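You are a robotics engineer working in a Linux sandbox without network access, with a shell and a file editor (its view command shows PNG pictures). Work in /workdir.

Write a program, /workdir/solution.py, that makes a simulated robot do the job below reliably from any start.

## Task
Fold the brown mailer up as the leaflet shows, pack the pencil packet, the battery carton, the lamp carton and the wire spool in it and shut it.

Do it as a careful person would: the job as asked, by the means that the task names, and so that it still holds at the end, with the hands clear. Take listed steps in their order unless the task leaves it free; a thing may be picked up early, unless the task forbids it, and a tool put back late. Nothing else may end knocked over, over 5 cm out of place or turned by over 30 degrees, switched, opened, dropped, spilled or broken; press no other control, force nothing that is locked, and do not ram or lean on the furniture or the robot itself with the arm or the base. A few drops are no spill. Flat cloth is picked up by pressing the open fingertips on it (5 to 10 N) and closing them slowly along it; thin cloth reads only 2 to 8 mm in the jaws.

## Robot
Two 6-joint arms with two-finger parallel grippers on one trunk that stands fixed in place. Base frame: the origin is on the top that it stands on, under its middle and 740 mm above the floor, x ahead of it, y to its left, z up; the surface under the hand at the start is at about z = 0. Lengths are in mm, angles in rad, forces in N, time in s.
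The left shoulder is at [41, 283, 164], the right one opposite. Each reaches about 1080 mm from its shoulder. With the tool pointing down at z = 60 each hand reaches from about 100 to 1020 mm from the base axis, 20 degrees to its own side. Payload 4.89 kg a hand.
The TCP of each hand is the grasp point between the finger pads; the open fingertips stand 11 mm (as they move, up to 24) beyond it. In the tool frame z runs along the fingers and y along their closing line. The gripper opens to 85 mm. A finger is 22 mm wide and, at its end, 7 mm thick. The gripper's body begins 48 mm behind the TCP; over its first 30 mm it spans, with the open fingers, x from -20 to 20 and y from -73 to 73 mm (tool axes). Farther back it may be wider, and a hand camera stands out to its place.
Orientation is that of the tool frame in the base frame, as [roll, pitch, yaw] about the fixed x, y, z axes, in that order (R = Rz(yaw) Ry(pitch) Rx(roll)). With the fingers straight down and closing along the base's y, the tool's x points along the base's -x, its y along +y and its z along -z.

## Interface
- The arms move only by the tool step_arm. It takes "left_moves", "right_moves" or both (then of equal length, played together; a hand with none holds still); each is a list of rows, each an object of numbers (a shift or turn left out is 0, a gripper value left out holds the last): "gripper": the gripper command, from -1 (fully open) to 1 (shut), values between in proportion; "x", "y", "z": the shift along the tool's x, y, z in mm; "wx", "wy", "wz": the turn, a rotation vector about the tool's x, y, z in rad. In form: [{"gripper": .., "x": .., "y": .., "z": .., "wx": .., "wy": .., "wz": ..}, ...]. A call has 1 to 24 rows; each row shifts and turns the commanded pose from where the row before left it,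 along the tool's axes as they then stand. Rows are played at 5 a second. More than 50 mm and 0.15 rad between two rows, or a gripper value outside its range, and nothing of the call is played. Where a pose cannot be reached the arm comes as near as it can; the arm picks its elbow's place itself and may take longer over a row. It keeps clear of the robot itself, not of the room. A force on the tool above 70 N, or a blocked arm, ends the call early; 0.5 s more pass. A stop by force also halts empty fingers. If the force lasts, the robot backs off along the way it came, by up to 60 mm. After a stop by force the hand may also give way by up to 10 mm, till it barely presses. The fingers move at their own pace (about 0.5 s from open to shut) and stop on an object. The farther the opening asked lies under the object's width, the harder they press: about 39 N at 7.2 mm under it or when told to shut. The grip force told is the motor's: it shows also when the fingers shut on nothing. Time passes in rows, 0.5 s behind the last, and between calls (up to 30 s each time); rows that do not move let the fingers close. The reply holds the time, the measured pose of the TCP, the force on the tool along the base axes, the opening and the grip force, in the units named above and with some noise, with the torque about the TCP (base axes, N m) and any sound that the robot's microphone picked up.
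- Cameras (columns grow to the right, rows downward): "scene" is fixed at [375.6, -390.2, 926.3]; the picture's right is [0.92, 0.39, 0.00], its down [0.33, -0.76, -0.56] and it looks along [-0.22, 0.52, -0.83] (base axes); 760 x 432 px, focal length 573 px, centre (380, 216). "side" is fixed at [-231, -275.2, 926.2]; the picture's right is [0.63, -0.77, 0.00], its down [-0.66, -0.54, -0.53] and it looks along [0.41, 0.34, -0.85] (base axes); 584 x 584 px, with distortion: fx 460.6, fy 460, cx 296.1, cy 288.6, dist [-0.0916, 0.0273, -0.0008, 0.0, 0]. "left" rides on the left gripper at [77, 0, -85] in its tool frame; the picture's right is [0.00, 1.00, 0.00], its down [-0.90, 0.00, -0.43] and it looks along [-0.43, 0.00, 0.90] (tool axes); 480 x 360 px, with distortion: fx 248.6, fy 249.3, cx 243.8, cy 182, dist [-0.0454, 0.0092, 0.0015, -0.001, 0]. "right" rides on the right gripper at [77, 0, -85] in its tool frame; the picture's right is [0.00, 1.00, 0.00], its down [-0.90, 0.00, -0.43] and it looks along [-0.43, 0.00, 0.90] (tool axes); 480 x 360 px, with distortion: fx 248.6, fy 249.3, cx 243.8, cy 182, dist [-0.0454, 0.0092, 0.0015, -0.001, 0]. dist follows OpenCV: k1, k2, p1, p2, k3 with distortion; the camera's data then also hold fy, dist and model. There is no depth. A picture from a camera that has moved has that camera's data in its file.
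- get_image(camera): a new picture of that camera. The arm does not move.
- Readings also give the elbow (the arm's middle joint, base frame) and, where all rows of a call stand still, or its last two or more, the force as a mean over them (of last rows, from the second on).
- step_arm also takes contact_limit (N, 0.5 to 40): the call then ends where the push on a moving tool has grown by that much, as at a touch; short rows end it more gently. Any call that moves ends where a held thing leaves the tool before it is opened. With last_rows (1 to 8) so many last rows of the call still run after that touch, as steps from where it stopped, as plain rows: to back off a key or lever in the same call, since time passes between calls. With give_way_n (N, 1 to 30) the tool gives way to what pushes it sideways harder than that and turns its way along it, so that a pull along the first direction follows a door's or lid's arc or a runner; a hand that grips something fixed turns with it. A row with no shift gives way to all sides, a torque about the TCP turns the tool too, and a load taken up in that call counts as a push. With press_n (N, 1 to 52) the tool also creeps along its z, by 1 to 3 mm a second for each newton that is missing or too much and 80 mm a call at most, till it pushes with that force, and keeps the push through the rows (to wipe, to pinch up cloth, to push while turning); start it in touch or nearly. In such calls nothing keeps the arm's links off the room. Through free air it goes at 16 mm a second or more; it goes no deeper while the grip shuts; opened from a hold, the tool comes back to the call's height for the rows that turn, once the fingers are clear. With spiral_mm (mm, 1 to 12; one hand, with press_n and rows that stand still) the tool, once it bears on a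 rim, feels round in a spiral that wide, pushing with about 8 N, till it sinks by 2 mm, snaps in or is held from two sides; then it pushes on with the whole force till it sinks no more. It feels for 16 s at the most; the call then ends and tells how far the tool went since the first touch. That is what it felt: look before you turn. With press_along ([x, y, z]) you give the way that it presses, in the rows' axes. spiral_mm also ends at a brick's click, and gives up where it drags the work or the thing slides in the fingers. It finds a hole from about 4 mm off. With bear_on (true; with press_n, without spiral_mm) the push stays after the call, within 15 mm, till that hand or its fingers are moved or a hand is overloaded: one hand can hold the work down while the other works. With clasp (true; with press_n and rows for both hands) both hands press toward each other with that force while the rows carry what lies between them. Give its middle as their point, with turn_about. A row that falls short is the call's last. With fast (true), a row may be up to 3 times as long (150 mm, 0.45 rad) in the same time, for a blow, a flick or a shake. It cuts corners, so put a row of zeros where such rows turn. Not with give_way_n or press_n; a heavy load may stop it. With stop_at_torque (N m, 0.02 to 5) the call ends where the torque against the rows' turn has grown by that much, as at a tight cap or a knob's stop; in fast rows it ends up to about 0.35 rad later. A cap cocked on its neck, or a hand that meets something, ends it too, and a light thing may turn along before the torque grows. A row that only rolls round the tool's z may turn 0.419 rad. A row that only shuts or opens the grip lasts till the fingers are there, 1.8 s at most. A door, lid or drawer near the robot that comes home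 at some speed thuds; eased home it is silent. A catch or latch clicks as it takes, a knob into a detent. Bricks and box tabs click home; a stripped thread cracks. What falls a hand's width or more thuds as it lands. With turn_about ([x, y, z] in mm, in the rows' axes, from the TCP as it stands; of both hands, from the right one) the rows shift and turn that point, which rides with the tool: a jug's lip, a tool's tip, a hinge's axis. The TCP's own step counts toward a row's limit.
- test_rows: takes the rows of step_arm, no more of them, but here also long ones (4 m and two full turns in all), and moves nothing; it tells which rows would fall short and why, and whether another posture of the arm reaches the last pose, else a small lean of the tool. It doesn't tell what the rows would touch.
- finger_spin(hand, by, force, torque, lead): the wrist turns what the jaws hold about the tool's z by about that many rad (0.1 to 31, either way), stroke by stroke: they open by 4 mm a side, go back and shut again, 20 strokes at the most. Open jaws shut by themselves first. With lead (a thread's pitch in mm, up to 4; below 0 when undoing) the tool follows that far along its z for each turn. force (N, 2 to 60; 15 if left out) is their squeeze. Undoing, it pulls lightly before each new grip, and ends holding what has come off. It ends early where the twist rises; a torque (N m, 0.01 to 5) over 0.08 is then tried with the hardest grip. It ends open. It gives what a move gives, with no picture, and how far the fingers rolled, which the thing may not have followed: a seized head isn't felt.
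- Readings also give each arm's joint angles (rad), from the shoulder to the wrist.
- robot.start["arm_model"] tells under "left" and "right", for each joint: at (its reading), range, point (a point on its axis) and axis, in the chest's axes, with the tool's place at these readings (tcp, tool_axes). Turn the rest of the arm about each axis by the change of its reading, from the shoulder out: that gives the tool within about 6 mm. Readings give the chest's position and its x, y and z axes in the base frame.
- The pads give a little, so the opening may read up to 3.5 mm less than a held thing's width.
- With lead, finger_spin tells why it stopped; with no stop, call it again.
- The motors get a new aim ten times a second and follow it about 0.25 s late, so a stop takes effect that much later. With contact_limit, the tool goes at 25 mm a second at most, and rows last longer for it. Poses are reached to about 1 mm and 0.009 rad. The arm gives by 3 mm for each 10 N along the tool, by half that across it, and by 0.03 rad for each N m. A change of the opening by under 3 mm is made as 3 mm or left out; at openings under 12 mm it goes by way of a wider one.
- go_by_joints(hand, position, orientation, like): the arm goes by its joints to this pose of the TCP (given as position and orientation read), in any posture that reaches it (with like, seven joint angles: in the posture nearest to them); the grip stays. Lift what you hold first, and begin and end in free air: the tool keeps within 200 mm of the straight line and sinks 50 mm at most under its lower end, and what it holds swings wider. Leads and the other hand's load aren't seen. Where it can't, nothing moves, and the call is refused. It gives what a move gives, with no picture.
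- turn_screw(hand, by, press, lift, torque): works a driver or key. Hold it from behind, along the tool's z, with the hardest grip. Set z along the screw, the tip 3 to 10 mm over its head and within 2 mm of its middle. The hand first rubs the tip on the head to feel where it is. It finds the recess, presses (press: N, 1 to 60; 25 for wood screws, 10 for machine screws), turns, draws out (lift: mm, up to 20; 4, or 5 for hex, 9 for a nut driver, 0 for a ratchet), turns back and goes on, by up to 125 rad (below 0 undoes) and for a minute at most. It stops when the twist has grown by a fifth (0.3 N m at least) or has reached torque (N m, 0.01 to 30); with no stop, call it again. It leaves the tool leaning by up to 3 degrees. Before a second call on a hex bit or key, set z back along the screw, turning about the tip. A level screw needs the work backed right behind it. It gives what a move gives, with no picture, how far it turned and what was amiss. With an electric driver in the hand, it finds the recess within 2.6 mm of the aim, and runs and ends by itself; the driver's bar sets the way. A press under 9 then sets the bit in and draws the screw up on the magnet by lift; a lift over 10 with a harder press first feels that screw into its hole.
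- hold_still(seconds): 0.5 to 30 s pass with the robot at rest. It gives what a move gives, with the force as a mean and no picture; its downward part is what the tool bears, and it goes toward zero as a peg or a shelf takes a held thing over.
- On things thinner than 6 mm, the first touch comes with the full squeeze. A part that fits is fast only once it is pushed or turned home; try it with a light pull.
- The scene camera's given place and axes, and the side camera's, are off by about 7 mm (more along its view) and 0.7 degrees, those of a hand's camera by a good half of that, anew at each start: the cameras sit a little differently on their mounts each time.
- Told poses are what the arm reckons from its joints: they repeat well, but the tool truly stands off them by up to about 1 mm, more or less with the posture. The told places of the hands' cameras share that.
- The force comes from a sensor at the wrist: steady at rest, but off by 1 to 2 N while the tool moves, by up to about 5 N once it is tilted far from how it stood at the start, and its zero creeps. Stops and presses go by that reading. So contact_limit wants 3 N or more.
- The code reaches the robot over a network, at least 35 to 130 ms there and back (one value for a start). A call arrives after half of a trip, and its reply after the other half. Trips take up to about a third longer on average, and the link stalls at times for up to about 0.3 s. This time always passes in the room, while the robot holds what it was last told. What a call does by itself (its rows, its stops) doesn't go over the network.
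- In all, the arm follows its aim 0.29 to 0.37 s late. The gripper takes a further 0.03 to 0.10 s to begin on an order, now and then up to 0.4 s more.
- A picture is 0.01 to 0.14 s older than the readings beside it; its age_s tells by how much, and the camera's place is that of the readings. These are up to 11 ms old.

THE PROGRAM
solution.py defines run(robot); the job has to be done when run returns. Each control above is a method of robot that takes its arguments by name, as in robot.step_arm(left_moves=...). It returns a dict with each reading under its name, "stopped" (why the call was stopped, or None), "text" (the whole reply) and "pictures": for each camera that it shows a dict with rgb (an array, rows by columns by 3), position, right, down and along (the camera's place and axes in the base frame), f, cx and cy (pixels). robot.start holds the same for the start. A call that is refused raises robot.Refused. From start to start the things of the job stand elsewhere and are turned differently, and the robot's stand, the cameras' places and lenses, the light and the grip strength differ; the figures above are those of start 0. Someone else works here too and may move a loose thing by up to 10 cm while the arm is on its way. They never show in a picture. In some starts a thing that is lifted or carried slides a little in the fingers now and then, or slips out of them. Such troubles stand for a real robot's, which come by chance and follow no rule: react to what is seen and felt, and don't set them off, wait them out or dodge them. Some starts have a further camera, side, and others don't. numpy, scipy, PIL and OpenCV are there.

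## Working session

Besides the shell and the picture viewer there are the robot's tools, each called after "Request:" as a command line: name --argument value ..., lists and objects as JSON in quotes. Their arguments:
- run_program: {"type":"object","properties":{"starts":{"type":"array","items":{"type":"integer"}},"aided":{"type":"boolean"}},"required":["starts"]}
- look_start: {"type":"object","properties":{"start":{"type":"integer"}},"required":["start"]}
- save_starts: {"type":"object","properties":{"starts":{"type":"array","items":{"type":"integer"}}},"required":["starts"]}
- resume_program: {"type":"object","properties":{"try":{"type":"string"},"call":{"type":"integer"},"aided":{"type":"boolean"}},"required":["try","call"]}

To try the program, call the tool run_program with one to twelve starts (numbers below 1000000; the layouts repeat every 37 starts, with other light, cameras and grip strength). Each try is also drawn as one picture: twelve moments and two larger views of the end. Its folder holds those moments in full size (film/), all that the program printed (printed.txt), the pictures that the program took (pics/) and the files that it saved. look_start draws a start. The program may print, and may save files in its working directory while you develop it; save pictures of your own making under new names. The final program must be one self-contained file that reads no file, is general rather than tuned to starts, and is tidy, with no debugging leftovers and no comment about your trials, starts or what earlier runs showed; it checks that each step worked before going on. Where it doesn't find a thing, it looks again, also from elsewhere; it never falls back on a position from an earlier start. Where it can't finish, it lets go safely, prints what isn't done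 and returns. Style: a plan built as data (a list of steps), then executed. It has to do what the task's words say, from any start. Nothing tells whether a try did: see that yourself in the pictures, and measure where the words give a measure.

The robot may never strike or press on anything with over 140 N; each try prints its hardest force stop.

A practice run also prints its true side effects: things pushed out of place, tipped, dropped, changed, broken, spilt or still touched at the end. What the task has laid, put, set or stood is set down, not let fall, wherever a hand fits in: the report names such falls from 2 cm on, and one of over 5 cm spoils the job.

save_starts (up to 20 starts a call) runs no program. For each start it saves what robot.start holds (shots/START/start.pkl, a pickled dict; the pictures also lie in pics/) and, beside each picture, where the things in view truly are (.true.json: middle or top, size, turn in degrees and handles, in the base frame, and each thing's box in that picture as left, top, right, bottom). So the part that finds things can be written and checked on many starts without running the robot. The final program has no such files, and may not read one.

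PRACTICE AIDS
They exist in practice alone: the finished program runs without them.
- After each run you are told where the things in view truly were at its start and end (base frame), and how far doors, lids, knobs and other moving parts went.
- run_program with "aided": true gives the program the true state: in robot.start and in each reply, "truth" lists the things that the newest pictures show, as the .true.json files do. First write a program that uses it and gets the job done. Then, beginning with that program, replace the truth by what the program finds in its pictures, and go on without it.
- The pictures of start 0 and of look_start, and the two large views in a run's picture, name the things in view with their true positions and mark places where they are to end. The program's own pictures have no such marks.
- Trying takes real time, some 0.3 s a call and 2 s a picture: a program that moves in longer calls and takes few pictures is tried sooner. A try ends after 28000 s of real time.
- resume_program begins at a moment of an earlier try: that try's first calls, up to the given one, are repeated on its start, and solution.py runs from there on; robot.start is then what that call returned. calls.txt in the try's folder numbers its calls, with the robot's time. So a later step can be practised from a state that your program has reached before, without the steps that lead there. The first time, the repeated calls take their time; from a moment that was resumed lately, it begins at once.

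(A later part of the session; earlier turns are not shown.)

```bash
         {'back wall': (20, 32), 'lid': (15, 37), 'tuck flap': (-30, 6)}),
    Step('fold the back wall', push_back_wall, (), ('left', overhead),
         {'back wall': (54, 63), 'lid': (-30, -9), 'tuck flap': (-30, 0)}),
    Step('push the box out', shove_box),
    Step('fold the front wall', raise_front_wall, (), ('right', beside), {'front wall': (64, 75)}),
    Step('fold the right front ear', fold_ear, ('right', -1), ('right', beside), {'right front ear': (66, 82)}),
    Step('fold the right back ear', fold_ear, ('right', 1), ('right', beside), {'right back ear': (66, 82)}),
    Step('fold the left front ear', fold_ear, ('left', -1), ('left', beside), {'left front ear': (66, 82)}),
    Step('fold the left back ear', fold_ear, ('left', 1), ('left', beside), {'left back ear': (66, 82)}),
    Step('fold the right side', fold_side, ('right',), ('right', beside), side_folds('right')),
    Step('square the left front ear', flatten_ear, (-1,), ('left', beside), {'left front ear': (70, 84)}),
    Step('square the left back ear', flatten_ear, (1,), ('left', beside), {'left back ear': (70, 88)}),
    Step('fold the left side', fold_side, ('left',), ('left', beside), side_folds('left')),
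    Step('slide the box to the tray', place_box),
    Step('pack the pencil packet', pack, ('pencil packet', 8, 31, 0), tries=5),
    Step('pack the battery carton', pack, ('battery carton', 24, -33, -9), tries=5),
    Step('make room between them', spread),
    Step('pack the lamp carton', pack, ('lamp carton', 25, 9, -9), tries=5),
    Step('pack the wire spool', pack, ('wire spool', -25, -27, 14, 6, 8), tries=5),
    Step('count the packed things', check_packed),
    Step('fold the right wing', fold_wing, ('right',), ('right', over_lid), {'right wing': (72, 88)}),
    Step('fold the left wing', fold_wing, ('left',), ('left', over_lid), {'left wing': (72, 88)}),
    Step('bend the tuck flap', bend_flap, (), ('right', over_lid), {'tuck flap': (40, 59)}),
    Step('shut the lid', shut_lid, (), ('left', beside), {'lid': (86, 90), 'tuck flap': (0, 90)}),
]


def attempt(job, action, *args):
    """Gives what an action reports as amiss; if it breaks off, the hands let go and that is reported."""
    try:
        return action(*args) or []
    except (Trouble, job.robot.Refused) as trouble:
        for hand in HANDS:
            try:
                job.hands.let_go(hand)
            except (Trouble, job.robot.Refused) as stuck:
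                print(f'The {hand} hand could not draw back: {stuck}.')
        return [str(trouble)]


def carry_out(job, step):
    for _ in range(step.tries):
        faults = attempt(job, step.action, job, *step.args)
        if step.eye:
            short = attempt(job, job.check, *step.eye, step.folds)
            faults = short and faults + short
        if not faults:
            return True
        print(f'While trying to {step.what}: {"; ".join(faults)}.')
    return False


def run(robot):
    job = Job(robot)
    for index, step in enumerate(PLAN):
        if not carry_out(job, step):
            for hand in HANDS:
                attempt(job, job.hands.let_go, hand)
            print('Not done: ' + '; '.join(step.what for step in PLAN[index:]) + '.')
            return
    print('The mailer is folded, packed and shut.')
E
cat > devjob.py <<'E'


# ================================================================ dev wrapper
import pickle, time, traceback
np.set_printoptions(suppress=True, linewidth=200, precision=1)


class Counter:
    def __init__(self, robot): self._r = robot; self.calls = 0; self.start = robot.start; self.Refused = robot.Refused; self.truth = robot.start.get('truth', []); self.last = None; self.fmax = 0; self.sounds = []
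    def __getattr__(self, name):
        f = getattr(self._r, name)
        def call(*a, **k):
            self.calls += 1
            r = self.last = f(*a, **k)
            before = {t['name']: t for t in self.truth}; self.truth = r.get('truth', self.truth)
            if 'left_force' in r:
                self.fmax = max(self.fmax, *[np.linalg.norm(r[h + '_force']) for h in HANDS])
                self.sounds += re.findall(r'heard: ([^\n.]*)', r['text'])
            return r
        return call


OUT = None
def log(*a): print(*a, file=OUT, flush=True)
def short(n): return ''.join(w[0] for w in n.replace('lid wing', 'wing').split())
def truth_of(job):
    T = {t['name']: t for t in job.robot.truth}; m = T.get('brown mailer')
    return (Place(*m['centre'][:2], wrap(m['yaw'] + 90)) if m else None), {n[13:].replace('lid wing', 'wing'): t['now'] for n, t in T.items() if 'now' in t and 'mailer' in n}, T
def note(job, text):
    b, F, T = truth_of(job); h = job.hands
    log('   %.0f' % h.reading['clock'], text, '(%.0f %.0f|%.0f)' % (*b.xy, b.angle) if b else '', *['%s=%.0f' % (short(n), a) for n, a in F.items() if abs(a) > .5 and not ('w' in n and abs(a - 90) < 6)], *['%s%s' % (k[0].upper(), np.round(h.force(k)).astype(int)) for k in HANDS], 'w%.0f/%.0f' % (h.opening('left'), h.opening('right')))


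def dev_run(robot, state=None, until=None, before=None):
    global OUT, Fit, print_
    OUT = open('log.txt', 'w'); robot = Counter(robot); job = Job(robot); first = 0; job.tag = ''
    if state:
        st = pickle.loads(bytes.fromhex(state)); first = st['next']; robot.calls = st['calls']
        job.box = st['box'] and Place(*st['box']); job.folds = st['folds']; job.cameras = st['cameras']; job.packed = {n: Found(Place(*p), *rest) for n, (p, *rest) in st['packed'].items()}
        job.hands.__dict__.update(st['hands'])
    picture, look, fm, ft = job.picture, job.look, fit_mailer, find_thing
    def pic(hand):
        p = picture(hand)
        pickle.dump(dict(pictures={hand: p}, truth=robot.truth, camera=job.cameras.get(hand), guess=job.box and (*job.box.xy, job.box.angle), believed=dict(job.folds)), open('%03d_%s_%s.pkl' % (robot.calls, hand[0], job.tag), 'wb'))
        return p
    fits = []
    def fit_m(*a): fits.append(fm(*a)); return fits[-1]
    def lk(hand, vantage=beside, changed=None):
        was = job.box; fits.clear()
        try: return look(hand, vantage, changed)
        finally:
            b, F, T = truth_of(job); f = max(fits[-6 if changed else -2:], key=lambda f: f.support) if fits else None
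            if f: log('   look', robot.calls, hand[0], vantage.__name__, '(%.0f %.0f|%.0f)' % (*job.box.xy, job.box.angle), 'moved', np.r_[was.local(job.box.xy), job.box.angle - was.angle], 'err', b and np.r_[b.local(job.box.xy), job.box.angle - b.angle], 'n%d/%.2f x%d' % (f.support, f.share, len(fits)), *['%s=%.0f' % (short(n), job.folds[n]) for n in changed or ()])
    def find_t(view, name, z, near=None):
        g = ft(view, name, z, near); t = truth_of(job)[2].get(name)
        if g and (z > 3.5): log('   thing', robot.calls, name[:4], np.r_[g.place.xy, g.z, g.place.angle], '%.2f' % g.share, g.size[1], 'err', t and np.r_[g.place.xy - t['centre'][:2], g.z + g.size[2] / 2 - t['centre'][2]], 'off', near and near.local(g.place.xy))
        return g
    job.picture, job.look = pic, lk; globals().update(fit_mailer=fit_m, find_thing=find_t, JOB=job)
    inner = attempt
    def att(job, action, *args):
        def wrapped(*a):
            try: return action(*a)
            except (Trouble, robot.Refused) as e:
                log('TROUBLE', robot.calls, e, [(f.name, f.lineno) for f in traceback.extract_tb(e.__traceback__)[1:4]], (job.hands.reading['stopped'] or '')[:150]); note(job, 'at trouble'); raise
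        r = inner(job, wrapped, *args)
        if r: log('FAULT', r)
        return r
    globals()['attempt'] = att
    if before: before(job)
    for index, step in list(enumerate(PLAN))[first:until]:
        job.tag = 's%02d' % index; robot.fmax = 0; robot.sounds = []
        ok = carry_out(job, step); b, F, T = truth_of(job)
        log('S%02d' % index, 'ok' if ok else 'FAILED', step.what, 'call', robot.calls, 't%.0f F%.0f' % (job.hands.reading['clock'], robot.fmax), *['%s=%.0f/%s' % (short(n), job.folds[n], '%.0f' % F[n] if n in F else '-') for n in step.folds or ()], *robot.sounds,
            *(['%s%s' % (n[:3], np.r_[job.box.local(t.place.xy), wrap(t.place.angle - job.box.angle, 180)].round().astype(int)) for n, t in job.packed.items()] if step.action in (pack, spread, check_packed) else []))
        h = job.hands
        open('s%02d.state' % index, 'w').write(pickle.dumps(dict(next=index + 1, calls=robot.calls, box=job.box and (*job.box.xy, job.box.angle), folds=job.folds, cameras=job.cameras, packed={n: ((*t.place.xy, t.place.angle), *t[1:]) for n, t in job.packed.items()},
            hands=dict(pose=h.pose, pressing=h.pressing, strength=h.strength, clicks=h.clicks, carrying=h.carrying)), 2).hex())
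        if not ok:
            for hand in HANDS: attempt(job, job.hands.let_go, hand)
            break
    return job
E
cat > mk <<'E'
#!/bin/bash
# mk final | mk dev [RUN_startS sNN [until]] [< extra code]
cd /workdir/dev
if [ "$1" = final ]; then cat motion.py sight.py steps.py plan.py > ../solution.py; else
{ cat motion.py sight.py steps.py plan.py devjob.py; echo; echo 'BEFORE = None'; [ -f extra.py ] && cat extra.py; echo; echo 'def run(robot):'
if [ -n "$2" ]; then echo "    dev_run(robot, '$(cat ../runs/$2*/$3.state)', ${4:-None}, BEFORE)"; grep "^S${3:1}" ../runs/$2*/log.txt >&2; else echo "    dev_run(robot, None, ${UNTIL:-None}, BEFORE)"; fi; } > ../solution.py; fi
python3 -m pyflakes ../solution.py 2>/dev/null | head; python3 -c "exec(open('/workdir/solution.py').read())"
E
cat > T <<'E'
#!/bin/bash
# T [n] [grep] [width] [run]: compact log of the newest run(s)
for d in /workdir/runs/${4:-$(ls /workdir/runs | tail -1 | cut -c1-3)}*; do echo "== $(basename $d)"; grep -E "${2:-.}" $d/log.txt | tail -${1:-30} | sed 's/  */ /g; s/\[ /[/g; s/\. / /g; s/\.\]/]/g' | cut -c1-${3:-150}; done
E
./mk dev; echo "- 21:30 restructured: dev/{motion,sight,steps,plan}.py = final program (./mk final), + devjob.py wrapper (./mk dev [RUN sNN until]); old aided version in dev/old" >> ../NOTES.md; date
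```

```text
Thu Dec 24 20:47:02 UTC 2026
```

```bash
cd /workdir/dev; ls; wc -l *.py; cat mk
```

```text
L
S
T
b1
base0.py
base1.py
cam.py
devjob.py
dry.py
g1.py
g2.py
gap.py
harness.py
kin.py
localsim.py
mk
mont.py
motion.py
old
plan.py
reach.py
sight.py
steps.py
t0.py
t1.py
t10.py
t11.py
t12.py
t13.py
t14.py
t15.py
t16.py
t17.py
t18.py
t19.py
t2.py
t20.py
t21.py
t3.py
t4.py
t5.py
t6.py
t7.py
t8.py
t9.py
v1.py
v2.py
v3.py
v4.py
v5.py
v6.py
v7.py
v8.py
vlib.py
    31 base0.py
    57 base1.py
    12 cam.py
    81 devjob.py
    29 dry.py
    15 g1.py
    29 g2.py
    50 gap.py
    18 harness.py
    38 kin.py
   258 localsim.py
     6 mont.py
   260 motion.py
    79 plan.py
    24 reach.py
   402 sight.py
   658 steps.py
    11 t0.py
     7 t1.py
     6 t10.py
     9 t11.py
    12 t12.py
    17 t13.py
    12 t14.py
    13 t15.py
    15 t16.py
    15 t17.py
     7 t18.py
     8 t19.py
     7 t2.py
    10 t20.py
     6 t21.py
     9 t3.py
    13 t4.py
     5 t5.py
    17 t6.py
    11 t7.py
    11 t8.py
     6 t9.py
     7 v1.py
    11 v2.py
    11 v3.py
    15 v4.py
    14 v5.py
     9 v6.py
    13 v7.py
     8 v8.py
    63 vlib.py
  2425 total
#!/bin/bash
# mk final | mk dev [RUN_startS sNN [until]] [< extra code]
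cd /workdir/dev
if [ "$1" = final ]; then cat motion.py sight.py steps.py plan.py > ../solution.py; else
{ cat motion.py sight.py steps.py plan.py devjob.py; echo; echo 'BEFORE = None'; [ -f extra.py ] && cat extra.py; echo; echo 'def run(robot):'
if [ -n "$2" ]; then echo "    dev_run(robot, '$(cat ../runs/$2*/$3.state)', ${4:-None}, BEFORE)"; grep "^S${3:1}" ../runs/$2*/log.txt >&2; else echo "    dev_run(robot, None, ${UNTIL:-None}, BEFORE)"; fi; } > ../solution.py; fi
python3 -m pyflakes ../solution.py 2>/dev/null | head; python3 -c "exec(open('/workdir/solution.py').read())"
```

```bash
cd /workdir/dev; cat motion.py
```

```text
"""Fold the brown mailer, pack the four things in it and shut it.

The hands' cameras find the mailer by fitting a jointed model of its panels to its outline, and the things by their
colours. PLAN, at the end, lists the steps; run() carries them out and checks each before the next.
Lengths are in mm and angles in degrees.
"""
import re
from collections import namedtuple

import cv2
import numpy as np

HANDS = ('left', 'right')
SIDE = {'left': 1, 'right': -1}
FINGER = 11.0           # half the width of a finger
OPEN = 85.0


class Trouble(Exception):
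    """A step did not go as planned."""


# ---------------------------------------------------------------- poses

def turn(vector):
    """Rotation matrix of a rotation vector in degrees."""
    return cv2.Rodrigues(np.radians(np.array(vector, float)))[0]


def turn_vector(matrix):
    return cv2.Rodrigues(matrix)[0].ravel()


def unit(angle):
    return np.array([np.cos(np.radians(angle)), np.sin(np.radians(angle))])


def wrap(angle, period=360.0):
    return (angle + period / 2) % period - period / 2


def tip_length(gap):
    """How far the fingertips stand beyond the TCP at this opening."""
    return np.sqrt(57.5 ** 2 - (gap / 2 - 5.7) ** 2) - 33.3


def attitude(pose):
    """Tool axes of a pose: [x, y, z of the fingertips, yaw, lean to x, lean to y, opening]."""
    return turn([-pose[5], pose[4], 0]) @ turn([0, 0, pose[3]]) @ np.diag([-1.0, 1.0, -1.0])


def tool_frame(pose):
    axes = attitude(pose)
    return pose[:3] - tip_length(pose[6]) * axes[:, 2], axes


def raised(pose, z):
    return np.r_[pose[:2], z, pose[3:]]


def with_gap(pose, gap):
    return np.r_[pose[:6], gap]


def backed(pose, distance):
    """The pose drawn back along the fingers."""
    return np.r_[pose[:3] - distance * attitude(pose)[:, 2], pose[3:]]


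def resting(pose):
    """Raise a leaning pose so that the lowest corner of the shut fingertips is at its height."""
    axes = attitude(pose)
    return raised(pose, pose[2] + FINGER * abs(axes[2, 0]) + 7.5 * abs(axes[2, 1]))


def read_axes(reading, hand):
    roll, pitch, yaw = np.degrees(reading[hand + '_orientation'])
    return turn([0, 0, yaw]) @ turn([0, pitch, 0]) @ turn([roll, 0, 0])


class Place:
    """A frame on the table; for the mailer, u points to the lid and v to the left."""

    def __init__(self, x, y, angle):
        self.xy = np.array([x, y], float)
        self.angle = float(angle)
        self.axes = turn([0, 0, angle])[:2, :2]

    def at(self, u, v, z, yaw=0.0, lean=(0.0, 0.0), gap=0.0):
        return np.r_[self.xy + self.axes @ [u, v], z, yaw + self.angle, self.axes @ lean, gap]

    def local(self, point):
        return self.axes.T @ (np.asarray(point)[:2] - self.xy)

    def shifted(self, u, v, turned=0.0):
        return Place(*(self.xy + self.axes @ [u, v]), self.angle + turned)

    def distance(self, other):
        return np.linalg.norm(self.xy - other.xy)

    def toward(self, other, share):
        return Place(*(self.xy + share * (other.xy - self.xy)), self.angle + share * (other.angle - self.angle))


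TABLE = Place(0, 0, 0)


# ---------------------------------------------------------------- the two hands

class Hands:
    """Moves the hands through lists of poses and keeps track of where they were sent."""

    def __init__(self, robot):
        self.robot = robot
        self.reading = robot.start
        self.clicks = 0
        self.pressing = set()
        self.carrying = False
        self.strength = {}
        self.pose = {hand: np.r_[np.zeros(6), OPEN] for hand in HANDS}
        for hand in HANDS:
            self.pose[hand] = self.measured(hand)

    def measured(self, hand):
        axes = read_axes(self.reading, hand)
        back = -axes[:, 2]
        lean = back[:2] * np.degrees(1 / np.sinc(np.arccos(min(back[2], 1.0)) / np.pi))
        camera = turn([lean[1], -lean[0], 0]) @ -axes[:, 0]
        old = self.pose[hand]
        yaw = old[3] + wrap(np.degrees(np.arctan2(camera[1], camera[0])) - old[3])
        return np.r_[self.reading[hand + '_position'] - tip_length(old[6]) * back, yaw, lean, old[6]]

    def force(self, hand):
        return np.array(self.reading[hand + '_force'])

    def opening(self, hand):
        return self.reading[hand + '_gripper_width']

    def move(self, step=45.0, touch=None, **paths):
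        """Pass through the poses given for each hand; True if a touch ended the move."""
        self.pressing -= set(paths)
        tracks = {hand: [self.pose[hand]] for hand in paths}
        for goals in zip(*paths.values()):
            count = max(self.rows_needed(tracks[hand][-1], goal, step) for hand, goal in zip(paths, goals))
            for hand, goal in zip(paths, goals):
                tracks[hand] += list(np.linspace(tracks[hand][-1], goal, count + 1)[1:])
        rows = {hand: [self.row(a, b) for a, b in zip(track, track[1:])] for hand, track in tracks.items()}
        total = len(next(iter(rows.values())))
        for first in range(0, total, 24):
            last = min(first + 24, total)
            call = {hand + '_moves': rows[hand][first:last] for hand in rows}
            if touch:
                call['contact_limit'] = touch
            self.reading = self.robot.step_arm(**call)
            self.clicks += self.reading['text'].count('click')
            for hand in rows:
                self.pose[hand] = tracks[hand][last]
            stopped = self.reading['stopped']
            if stopped:
                done = first + int((re.findall(r'row (\d+)', stopped) or [1])[0])
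                for hand in rows:
                    self.pose[hand] = tracks[hand][min(done, total)]
                let_go = 'left the tool' in stopped
                harmless = not self.carrying if let_go else bool(touch)
                self.after_stop(harmless)
                if not harmless:
                    raise Trouble(stopped)
                if not let_go:
                    return True
                return self.move(step, touch, **{hand: track[min(done, total):] for hand, track in tracks.items()})
            for hand in rows:
                if self.is_astray(hand):
                    self.pose[hand] = self.measured(hand)
                    raise Trouble(f'the {hand} hand fell short of its pose')
        return False

    def after_stop(self, press_again):
        """A stop leaves both hands where they are; one that held the work down takes up its push again."""
        holding = {hand: [self.pose[hand]] for hand in self.pressing}
        for hand in HANDS:
            self.pose[hand] = self.measured(hand)
        self.pressing = set()
        if holding and press_again:
            self.move(step=4, **holding)
            self.pressing = set(holding)

    def is_astray(self, hand):
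        miss = np.linalg.norm(self.measured(hand)[:3] - self.pose[hand][:3])
        return miss > 12 + 0.4 * np.linalg.norm(self.force(hand)) or f'{hand} hand out of reach' in self.reading['text']

    @staticmethod
    def rows_needed(start, goal, step):
        change = goal - start
        angle = np.hypot(abs(change[3]), np.linalg.norm(change[4:6]))
        length = np.linalg.norm(change[:3])
        longest = length + 0.43 * angle + 0.3 * abs(change[6])
        return int(np.ceil(max(1, length / step, longest / 49, angle / min(7.0, 0.5 * step))))

    @staticmethod
    def row(start, goal):
        (p0, r0), (p1, r1) = tool_frame(start), tool_frame(goal)
        values = np.r_[r0.T @ (p1 - p0), turn_vector(r0.T @ r1)]
        row = dict(zip(('x', 'y', 'z', 'wx', 'wy', 'wz'), map(float, values)))
        row['gripper'] = float(np.clip(1 - goal[6] / 42.6, -1, 1))
        return row

    def travel(self, over, **goals):
        """Go up to a height, across, and down to the goals."""
        paths = {}
        for hand, goal in goals.items():
            now = self.pose[hand]
            paths[hand] = [raised(now, max(now[2], over)), raised(goal, max(goal[2], over)), goal]
        self.move(**paths)

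    def lift(self, hand, z):
        self.move(**{hand: [raised(self.pose[hand], z)]})

    def press(self, hand, force=20.0, brace=(0.0, 0.0)):
        """Lower the fingertips onto the card till they hold it down; gives the height they are sent to."""
        pose, zero = self.pose[hand], self.force(hand)
        corner = resting(raised(pose, 0))[2]
        self.move(step=8, **{hand: [raised(pose, corner + 9), raised(pose, corner + 1)]})
        for tolerance in (3.5, 3.5, 4, 5, 7, 10):
            excess = self.force(hand) - zero - (*brace, force)
            if np.linalg.norm(excess) < tolerance:
                self.pressing.add(hand)
                return self.pose[hand][2] - corner
            self.move(step=3, **{hand: [self.pose[hand] + np.r_[excess / (5, 5, 2.8), np.zeros(4)]]})
        raise Trouble('the card could not be held down')

    def try_grip(self):
        """Learn how hard the fingers squeeze, by shutting them on nothing."""
        self.move(**{hand: [with_gap(self.pose[hand], 0)] * 2 for hand in HANDS})
        self.strength = {hand: self.reading[hand + '_finger_force'] for hand in HANDS}

    def grip(self, hand, least, most):
        """Shut the fingers firmly on something whose thickness lies in this range."""
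        for _ in range(3):
            self.set_gap(hand, 0)
            width = self.opening(hand)
            if self.reading[hand + '_finger_force'] > 0.8 * self.strength[hand]:
                break
            self.set_gap(hand, width + 18)
        if not least <= self.opening(hand) <= most:
            raise Trouble(f'the {hand} fingers shut to {width:.0f} mm')

    def set_gap(self, hand, gap):
        self.move(**{hand: [with_gap(self.pose[hand], gap)]})

    def let_go(self, hand):
        """Set down what the hand carries, open it and draw it back from the work."""
        self.pose[hand] = self.measured(hand)
        holding = self.opening(hand) > 1.5 and self.reading[hand + '_finger_force'] > 5
        if holding and self.carrying:
            self.move(step=5, touch=4, **{hand: [raised(self.pose[hand], 3)]})
        self.carrying = False
        if holding:
            self.set_gap(hand, min(self.opening(hand) + 12, OPEN))
        pose = self.pose[hand]
        self.move(step=15, **{hand: [backed(pose, np.clip(250 - pose[2], 0, 100))]})
```

```bash
cd /workdir/dev; cat sight.py
```

```text
# ---------------------------------------------------------------- shapes

def both_sides(half):
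    return half + [(u, -v) for u, v in half[::-1]]


def crease_of(outline):
    """A point on a panel's crease, and the axis about which the panel rises."""
    first, last = np.array(outline[0]), np.array(outline[-1])
    along = (last - first) / np.linalg.norm(last - first)
    out = np.mean(outline, axis=0) - first
    return np.r_[first, 0], np.r_[along, 0] * np.sign(along[0] * out[1] - along[1] * out[0])


def prism(outline, height):
    return np.array([(u, v, z) for z in (-height / 2, height / 2) for u, v in outline], float)


def block(length, width, height):
    return prism(both_sides([(-length / 2, width / 2), (length / 2, width / 2)]), height)


def disc(diameter, height):
    return prism([diameter / 2 * unit(angle) for angle in range(0, 360, 24)], height)


# Each panel's parent and outline (u, v) in the flat blank; the outline begins and ends on the panel's crease.
MIDDLE_PANELS = [
    ('base', None, [(-59.3, 98.2), (59.3, 98.2)]),
    ('front wall', 'base', [(-59.3, 94.5), (-120.5, 94.5)]),
    ('back wall', 'base', [(59.3, 94.5), (122.4, 94.5)]),
    ('lid', 'back wall', [(122.4, 86.7), (236, 86.7)]),
    ('tuck flap', 'lid', [(236, 81.2), (269, 81.2), (277.5, 79.5), (284.5, 74.7), (289.2, 67.6), (290.9, 59)])]
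EAR = [(62, 94.5), (62, 146), (64, 148.3), (104, 148.3), (116.8, 124.5), (118.6, 94.5)]
SIDE_PANELS = [
    ('front ear', 'front wall', [(-u, v) for u, v in EAR]),
    ('back ear', 'back wall', EAR),
    ('wing', 'lid', [(124.5, 87), (126.5, 99), (139, 116.3), (156.5, 130.3), (174, 139.4), (209.5, 139.4), (228.4, 87)]),
    ('outer wall', 'base', [(-59.6, 98.2), (-59.6, 161), (59.6, 161), (59.6, 98.2)]),
    ('wall top', '{} outer wall', [(-55.2, 161), (-55.2, 168.5), (55.2, 168.5), (55.2, 161)]),
    ('inner wall', '{} wall top', [(-55.2, 168.5), (-52.7, 227.4), (52.7, 227.4), (55.2, 168.5)]),
    ('front tab', '{} inner wall', [(-41.5, 227.4), (-41, 230.2), (-21, 230.2), (-20.5, 227.4)]),
    ('back tab', '{} inner wall', [(20.5, 227.4), (21, 230.2), (41, 230.2), (41.5, 227.4)])]
PANELS = {name: (parent, both_sides(half)) for name, parent, half in MIDDLE_PANELS}
PANELS.update({f'{hand} {name}': (parent.format(hand), [(u, SIDE[hand] * v) for u, v in outline])
               for hand in HANDS for name, parent, outline in SIDE_PANELS})
CREASES = {name: crease_of(outline) for name, (_, outline) in PANELS.items()}
SLABS = {name: prism(outline, 3.0) for name, (_, outline) in PANELS.items()}
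PADS = [block(20.6, 2, 36.5) + (0, side * 42.85, -7.25) for side in (1, -1)]      # black faces of the open fingers

# The things to be packed: size, range of hue, least saturation, and the width of print (pixels) that is bridged.
Thing = namedtuple('Thing', 'size hues saturation print')
THINGS = {'pencil packet': Thing((94, 32, 17), (33, 58), 0.7, 7),
          'battery carton': Thing((53, 30, 19), (200, 250), 0.5, 5),
          'lamp carton': Thing((60, 36, 18), (85, 170), 0.33, 5),
          'wire spool': Thing((40, 40, 19), (345, 371), 0.62, 1)}
SPOOL_LABEL = disc(32, 0.1) + (0, 0, 9.5)


def panel_frames(place, folds):
    """For each panel, the matrix and the shift that take it from the flat blank to where it is."""
    frames = {'base': (turn([0, 0, place.angle]), np.r_[place.xy, 1.5])}
    for name, (parent, _) in PANELS.items():
        if parent:
            hinge, axis = CREASES[name]
            matrix, shift = frames[parent]
            fold = turn(axis * folds.get(name, 0.0))
            frames[name] = matrix @ fold, shift + matrix @ (hinge - fold @ hinge)
    return frames


def mailer_solids(place, folds):
    return [SLABS[name] @ matrix.T + shift for name, (matrix, shift) in panel_frames(place, folds).items()]


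# ---------------------------------------------------------------- pictures

CARD_COLOUR = np.float32([0.68, 0.57, 0.435])      # as a share of the table's white


def sample(image, points):
    rows = points.reshape(-1, points.shape[-2], 2).astype(np.float32)
    return cv2.remap(image, rows, None, cv2.INTER_LINEAR).reshape(points.shape[:-1] + image.shape[2:])


def warmth(rgb):
    return (rgb[..., 0] - rgb[..., 2]) / (rgb[..., 0] + rgb[..., 2] + 1e-3)


def white_of(pictures):
    """The colour that a camera gives the table, told from that of the card, which is never overexposed."""
    rgb = np.vstack([picture['rgb'] for picture in pictures]).astype(np.float32)
    brown = (rgb[..., 0] > 70) & (np.abs(warmth(rgb) - 0.3) < 0.09)
    if brown.mean() < 0.01:
        raise Trouble('no brown card is in view')
    return np.median(rgb[brown], axis=0) / CARD_COLOUR


class View:
    """A picture of a hand's camera, with the distortion and the colour cast taken out.

    The mount is the shift and turn by which the camera sits off its told place."""

    def __init__(self, picture, white, mount):
        self.focal = np.array([picture['f'], picture.get('fy', picture['f'])])
        self.centre = np.array([picture['cx'], picture['cy']])
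        self.position = np.array(picture['position'])
        self.axes = np.array([picture[name] for name in ('right', 'down', 'along')])
        self.mount = mount
        lens = np.vstack([np.c_[np.diag(self.focal), self.centre], [0, 0, 1]])
        rgb = cv2.undistort(picture['rgb'], lens, np.array(picture.get('dist', np.zeros(5)), float)).astype(np.float32)
        self.rgb = cv2.GaussianBlur(rgb, (0, 0), 0.6) / white

    def project(self, points, mount=None):
        mount = self.mount if mount is None else mount
        seen = (points - self.position) @ (turn(mount[3:]) @ self.axes).T + mount[:3]
        return self.centre + self.focal * seen[..., :2] / np.maximum(seen[..., 2:], 10)

    def meet(self, pixels, z):
        """Where the rays of pixels meet a level."""
        axes = turn(self.mount[3:]) @ self.axes
        eye = self.position - self.mount[:3] @ axes
        rays = (pixels - self.centre) / self.focal @ axes[:2] + axes[2]
        return eye + rays * ((z - eye[2]) / rays[..., 2])[..., None]

    def card(self):
        """About 1 where the picture shows card, -1 where it shows the table, and 0 where something else."""
        marks = warmth(self.rgb) / 0.11 - 1.2
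        return marks * ((self.rgb[..., 0] > 0.22) & (np.abs(marks) < 2.3))

    def black(self):
        return (0.38 - self.rgb.mean(axis=2)) / 0.2

    def patches(self, thing):
        """Outlines of the largest areas in a thing's colour."""
        hue, saturation, _ = cv2.split(cv2.cvtColor(self.rgb + 0.015, cv2.COLOR_RGB2HSV))
        mask = (thing.hues[0] < hue) & (hue < thing.hues[1]) | (hue + 360 < thing.hues[1])
        mask = cv2.medianBlur((mask & (saturation > thing.saturation)).astype(np.uint8), 3)
        mask = cv2.erode(cv2.dilate(mask, np.ones((thing.print + 2,) * 2)), np.ones((thing.print,) * 2))
        outlines = sorted(cv2.findContours(mask, cv2.RETR_EXTERNAL, cv2.CHAIN_APPROX_SIMPLE)[0], key=cv2.contourArea)
        return [cv2.convexHull(outline)[:, 0] for outline in outlines[-3:] if cv2.contourArea(outline) > 150]


def silhouette(solids, spacing=4.0):
    """Points along the common outline of convex solids, given by their corners in a picture.

    Gives each point's weights over all the corners, and its outward normal."""
    corners = np.vstack(solids)
    weights, normals, hulls, first = [], [], [], 0
    for solid in solids:
        ring = first + cv2.convexHull(solid.astype(np.float32), returnPoints=False).ravel()
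        first += len(solid)
        sides = corners[np.roll(ring, -1)] - corners[ring]
        lengths = np.linalg.norm(sides, axis=1)
        outward = sides[:, ::-1] * (1, -1) / (lengths[:, None] + 1e-9)
        hulls.append((outward, np.sum(outward * corners[ring], axis=1)))
        for start, end, length, normal in zip(ring, np.roll(ring, -1), lengths, outward):
            count = min(round(length / spacing), 80)
            rows = np.zeros((count, len(corners)))
            rows[:, end] = (np.arange(count) + 0.5) / max(count, 1)
            rows[:, start] = 1 - rows[:, end]
            weights.append(rows)
            normals.append(np.tile(normal, (count, 1)))
    weights, normals = np.vstack(weights), np.vstack(normals)
    probes = np.stack([weights @ corners + out * normals for out in (1.5, 4)])
    free = np.all([((probes @ outward.T - limits).max(axis=2) > 0).all(axis=0) for outward, limits in hulls], axis=0)
    if not free.any():
        raise Trouble('what is looked for lies out of sight')
    return weights[free], normals[free]


def find_edges(marks, points, normals, reach):
    """How far out along each normal the marks step from 1 to -1 (nan if nowhere), and whether the spot is in view."""
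    steps = np.arange(-reach - 3, reach + 3.1, 0.5)
    profile = sample(marks, points[:, None] + steps[:, None] * normals[:, None])
    drop = cv2.filter2D(np.clip(profile, -1.2, 1.2), -1, np.r_[np.ones(6), 0, -np.ones(6)][None] / 6)[:, 6:-6]
    best = np.argmax(drop - 0.15 * np.abs(steps[6:-6]) / reach, axis=1)
    rows = np.arange(len(points))
    near = profile[rows[:, None], best[:, None] + np.arange(13)]
    inside, between, outside = (part.mean(axis=1) for part in np.split(near, [3, 10], axis=1))
    offsets = steps[6 + best] + 3.5 * (between - (inside + outside) / 2) / np.maximum(inside - outside, 0.5)
    clear = (drop[rows, best] > 1.0) & (inside > 0.3) & (outside < -0.2)
    middle = len(steps) // 2
    return np.where(clear, offsets, np.nan), clear | (profile[:, [middle - 5, middle + 5]] != 0).all(axis=1)


class Fit:
    """Adjusts values till the solids that draw(values) gives for each picture fill the areas marked in it.

    support counts the points of their outline that lie on an edge, and share is their part of those in view."""

    def __init__(self, draw, pictures, start, spread, reaches=(10, 6, 4, 3, 2)):
        start, spread = np.array(start, float), np.array(spread, float)
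        self.values = start.copy()
        for reach in reaches:
            offsets, slopes, in_view = self.compare(draw, pictures, reach)
            step = np.zeros(len(start))
            for _ in range(8):
                trusted = slopes * 0.5 / (1 + ((offsets - step @ slopes) / (0.3 * reach)) ** 2)
                stiffness = trusted @ slopes.T + np.diag(spread ** -2)
                step = np.linalg.solve(stiffness, trusted @ offsets + (start - self.values) / spread ** 2)
            self.values += step
        self.doubt = np.sqrt(np.diag(np.linalg.inv(stiffness)))
        self.support = int(np.sum(np.abs(offsets - step @ slopes) < 1.5))
        self.share = self.support / max(in_view, 1)

    def compare(self, draw, pictures, reach):
        """Offsets of the edges found from the outline, how the outline moves with each value, and points in view."""
        nudged = [draw(self.values + 0.01 * change) for change in np.eye(len(self.values))]
        offsets, slopes, in_view = [], [], 0
        for index, solids in enumerate(draw(self.values)):
            weights, normals = silhouette(solids)
            corners = np.vstack(solids)
            found, visible = find_edges(pictures[index], weights @ corners, normals, reach)
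            offsets.append(found)
            in_view += visible.sum()
            slopes.append([np.sum(weights @ (np.vstack(moved[index]) - corners) * normals, axis=1) / 0.01
                           for moved in nudged])
        offsets = np.concatenate(offsets)
        return offsets[np.isfinite(offsets)], np.hstack(slopes)[:, np.isfinite(offsets)], in_view


def search(views, guess, folds, reach, swing):
    """The place, within a reach and a swing of a guess, at which the mailer's outline best parts card from table."""
    solids = mailer_solids(guess, folds)
    bands = (-18, -7, 7, 18)
    probes = []
    for view in views:
        drawn = [view.project(solid) for solid in solids]
        weights, normals = silhouette(drawn, 12 * len(views) ** 0.5)
        pixels, heights = weights @ np.vstack(drawn), weights @ np.vstack(solids)[:, 2]
        points = np.vstack([view.meet(pixels + band * normals, heights) for band in bands])
        probes.append((view, np.clip(view.card(), -0.7, 0.7), (points - (*guess.xy, 0)) @ turn([0, 0, guess.angle]),
                       -np.repeat(np.sign(bands), len(pixels))))
    for reach, step, swing, turn_step in ((reach, 10, swing, 5), (8, 2, 4, 1)):
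        grid = np.arange(-reach, reach + 1, step)
        spots = np.stack(np.meshgrid(grid + guess.xy[0], grid + guess.xy[1], 0), axis=-1).reshape(-1, 1, 3)
        angles = guess.angle + np.arange(-swing, swing + 1, turn_step)
        scores = [sum(sample(marks, view.project(spots + points @ turn([0, 0, angle]).T)) @ signs
                      for view, marks, points, signs in probes) for angle in angles]
        best, spot = np.unravel_index(np.argmax(scores), np.shape(scores))
        guess = Place(*spots[spot, 0, :2], wrap(angles[best]))
    return guess


def fit_mailer(view, guess, folds, loose=()):
    """Fit the mailer's place and folds, starting from a guess; the loose folds may be far from theirs."""
    def draw(values):
        solids = mailer_solids(Place(*values[:3]), dict(zip(folds, values[3:])))
        return [[view.project(solid) for solid in solids]]

    spread = [15 if name in loose else 1 if 'wall' in name and angle in (0, 90) else 5 for name, angle in folds.items()]
    return Fit(draw, [view.card()], [*guess.xy, guess.angle, *folds.values()], [10, 10, 4, *spread])


def fit_cameras(views, pads, guess):
    """Fit both cameras' mounts and the flat blank's place to several views of the blank and of the open fingers."""
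    flat = [(view, slice(3 + 6 * index, 9 + 6 * index), pads[hand])
            for index, hand in enumerate(HANDS) for view in views[hand]]

    def draw(values):
        blank = mailer_solids(Place(*values[:3]), {})
        return ([[view.project(solid, values[mount]) for solid in blank] for view, mount, _ in flat] +
                [[view.project(view.position + pad @ view.axes, values[mount]) for pad in own] for view, mount, own in flat])

    return Fit(draw, [view.card() for view, _, _ in flat] + [view.black() for view, _, _ in flat],
               [*guess.xy, guess.angle] + [0] * 12, [30, 30, 10] + [4, 4, 7, 0.3, 0.3, 0.3] * 2, (20, 14, 10, 6, 4, 3, 2, 2))


def cut_edge_angle(view, place, folds, name):
    """The fold at which a standing panel's cut edge follows the dark line that it makes; None if there is no line."""
    light = np.log(view.rgb[..., 0] + 0.05)
    lines = cv2.morphologyEx(light, cv2.MORPH_BLACKHAT, np.ones((9, 9))) * (cv2.blur(warmth(view.rgb), (3, 3)) > 0.15)
    lines = cv2.GaussianBlur(lines, (0, 0), 1.5)
    outline = np.array(PANELS[name][1])
    edge = np.vstack([np.linspace(start, end, int(np.linalg.norm(end - start) / 2), endpoint=False)
                      for start, end in zip(outline, outline[1:])])
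    angles, scores = np.arange(-25, 125, 2), []
    for angle in angles:
        matrix, shift = panel_frames(place, {**folds, name: angle})[name]
        darkness = np.sort(sample(lines, view.project(edge @ matrix[:, :2].T + shift)[None])[0])
        scores.append(np.minimum(darkness[len(edge) // 2:], 0.4).mean())
    return float(angles[np.argmax(scores)]) if max(scores) > 0.05 else None


Found = namedtuple('Found', 'place z size share')


def find_thing(view, name, z, near=None):
    """Where a thing is whose underside is at about this height, lying flat or on its side; None if it is not seen.

    Given a place that it is near to, the thing is taken to lie flat there."""
    thing, found = THINGS[name], []
    length, width, height = thing.size
    sizes = [thing.size] if near or length == width else [thing.size, (length, height, width)]
    for patch in view.patches(thing):
        marks = cv2.GaussianBlur(cv2.fillConvexPoly(np.full(view.rgb.shape[:2], -1, np.float32), patch, 1), (0, 0), 0.8)
        for size in sizes:
            solid = SPOOL_LABEL if length == width else block(*size)
            middle = z + size[2] / 2
            level = view.meet(patch, middle + solid[:, 2].mean())[:, :2]
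            centre, sides, angle = cv2.minAreaRect(level.astype(np.float32))
            start = [*near.xy, middle, near.angle] if near else [*centre, middle, angle + 90 * (sides[1] > sides[0])]

            def draw(values):
                blurred = solid * (1 + values[4] / np.array(size))
                return [[view.project(blurred @ turn([0, 0, values[3]]).T + values[:3])]]

            fit = Fit(draw, [marks], start + [0], [10, 10, 0.5, 0.01 if length == width else 10, 0.6], (16, 10, 6, 4, 3, 2))
            x, y, middle, angle, _ = fit.values
            share = fit.support / len(silhouette(draw(fit.values)[0])[0]) - 0.2 * (size != thing.size)
            found.append(Found(Place(x, y, angle), middle - size[2] / 2, size, share))
    return max((item for item in found if item.share > 0.35), key=lambda item: item.share, default=None)


# ---------------------------------------------------------------- what is known of the work

def overhead(box, hand):
    if hand == 'left':
        return TABLE.at(345, 205, 262, -90)
    return TABLE.at(215, 150, 280, 0, (15, 0), OPEN)


def beside(box, hand):
    return box.at(8, SIDE[hand] * 145, 170, 0, (4, 0))


def over_floor(box, hand):
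    return box.at(0, SIDE[hand] * 60, 175, 0, (4, 0), OPEN)


def over_lid(box, hand):
    return box.at(70, SIDE[hand] * 120, 250, 0, (0, 0), 40)


class Job:
    """The hands, their cameras, and where the mailer and the packed things were last seen."""

    def __init__(self, robot):
        self.robot = robot
        self.hands = Hands(robot)
        self.cameras = {}
        self.box = None
        self.folds = {name: 0.0 for name in PANELS if name != 'base' and 'tab' not in name}
        self.packed = {}

    def picture(self, hand):
        """A picture of a hand's camera, once the hand has come to rest."""
        self.hands.move(**{hand: [self.hands.pose[hand]]})
        return self.robot.get_image(camera=hand)['pictures'][hand]

    def view(self, hand):
        return View(self.picture(hand), *self.cameras[hand])

    def look(self, hand, vantage=beside, changed=None):
        """Find the mailer anew, and with it the folds that should have changed to the given angles; gives the view."""
        changed = changed or {}
        states = [{**self.folds, **{name: share * angle + (1 - share) * self.folds[name] for name, angle in changed.items()}}
                  for share in ((1, 0.5, 0) if changed else (1,))]
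        pose = vantage(self.box, hand)
        for _ in range(4):
            self.hands.travel(110, **{hand: pose})
            view = self.view(hand)
            guesses = self.box, search([view], self.box, states[0], 110, 35)
            fit = max((fit_mailer(view, guess, folds, changed) for guess in guesses for folds in states),
                      key=lambda fit: fit.support)
            if fit.share < 0.45 or fit.support < 50 or fit.doubt[:2].max() > 2:
                pose = with_gap(raised(pose + (-25, -20 * SIDE[hand], 0, 0, 0, 0, 0), 280), OPEN)
                continue
            self.box = Place(*fit.values[:3])
            self.folds.update((name, angle) for name, angle in zip(self.folds, fit.values[3:]) if name in changed)
            if np.linalg.norm(vantage(self.box, hand)[:2] - pose[:2]) < 25 or vantage is overhead:
                return view
            pose = vantage(self.box, hand)
        raise Trouble('the mailer was not found')

    def confirm(self, hand, vantage=beside):
        """Make sure that the mailer is still where the other hand took hold of it."""
        box = self.box
        self.look(hand, vantage)
        if self.box.distance(box) > 10 or abs(self.box.angle - box.angle) > 6:
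            raise Trouble('the mailer has moved')

    def check(self, hand, vantage, folds):
        """Look at folds, given with their least and their usual angle; gives those that fall short."""
        view = self.look(hand, vantage, {name: usual for name, (_, usual) in folds.items()})
        for name, (_, usual) in folds.items():
            if name.endswith(('ear', 'wing', 'flap')) and self.folds['back wall'] > 45 and self.folds['lid'] < 45:
                self.folds[name] = cut_edge_angle(view, self.box, self.folds, name) or self.folds[name]
            elif usual == 90 and abs(self.folds[name] - usual) < 4:
                self.folds[name] = usual
        return [f'the {name} stands at {self.folds[name]:.0f} degrees'
                for name, (least, _) in folds.items() if self.folds[name] < least]

    def find_packed(self):
        """Look into the box and note what lies in it."""
        view = self.look('left', over_floor)
        things = {name: find_thing(view, name, 3) for name in THINGS}
        self.packed = {name: thing for name, thing in things.items()
                       if thing and (np.abs(self.box.local(thing.place.xy)) < (52, 85)).all()}
```

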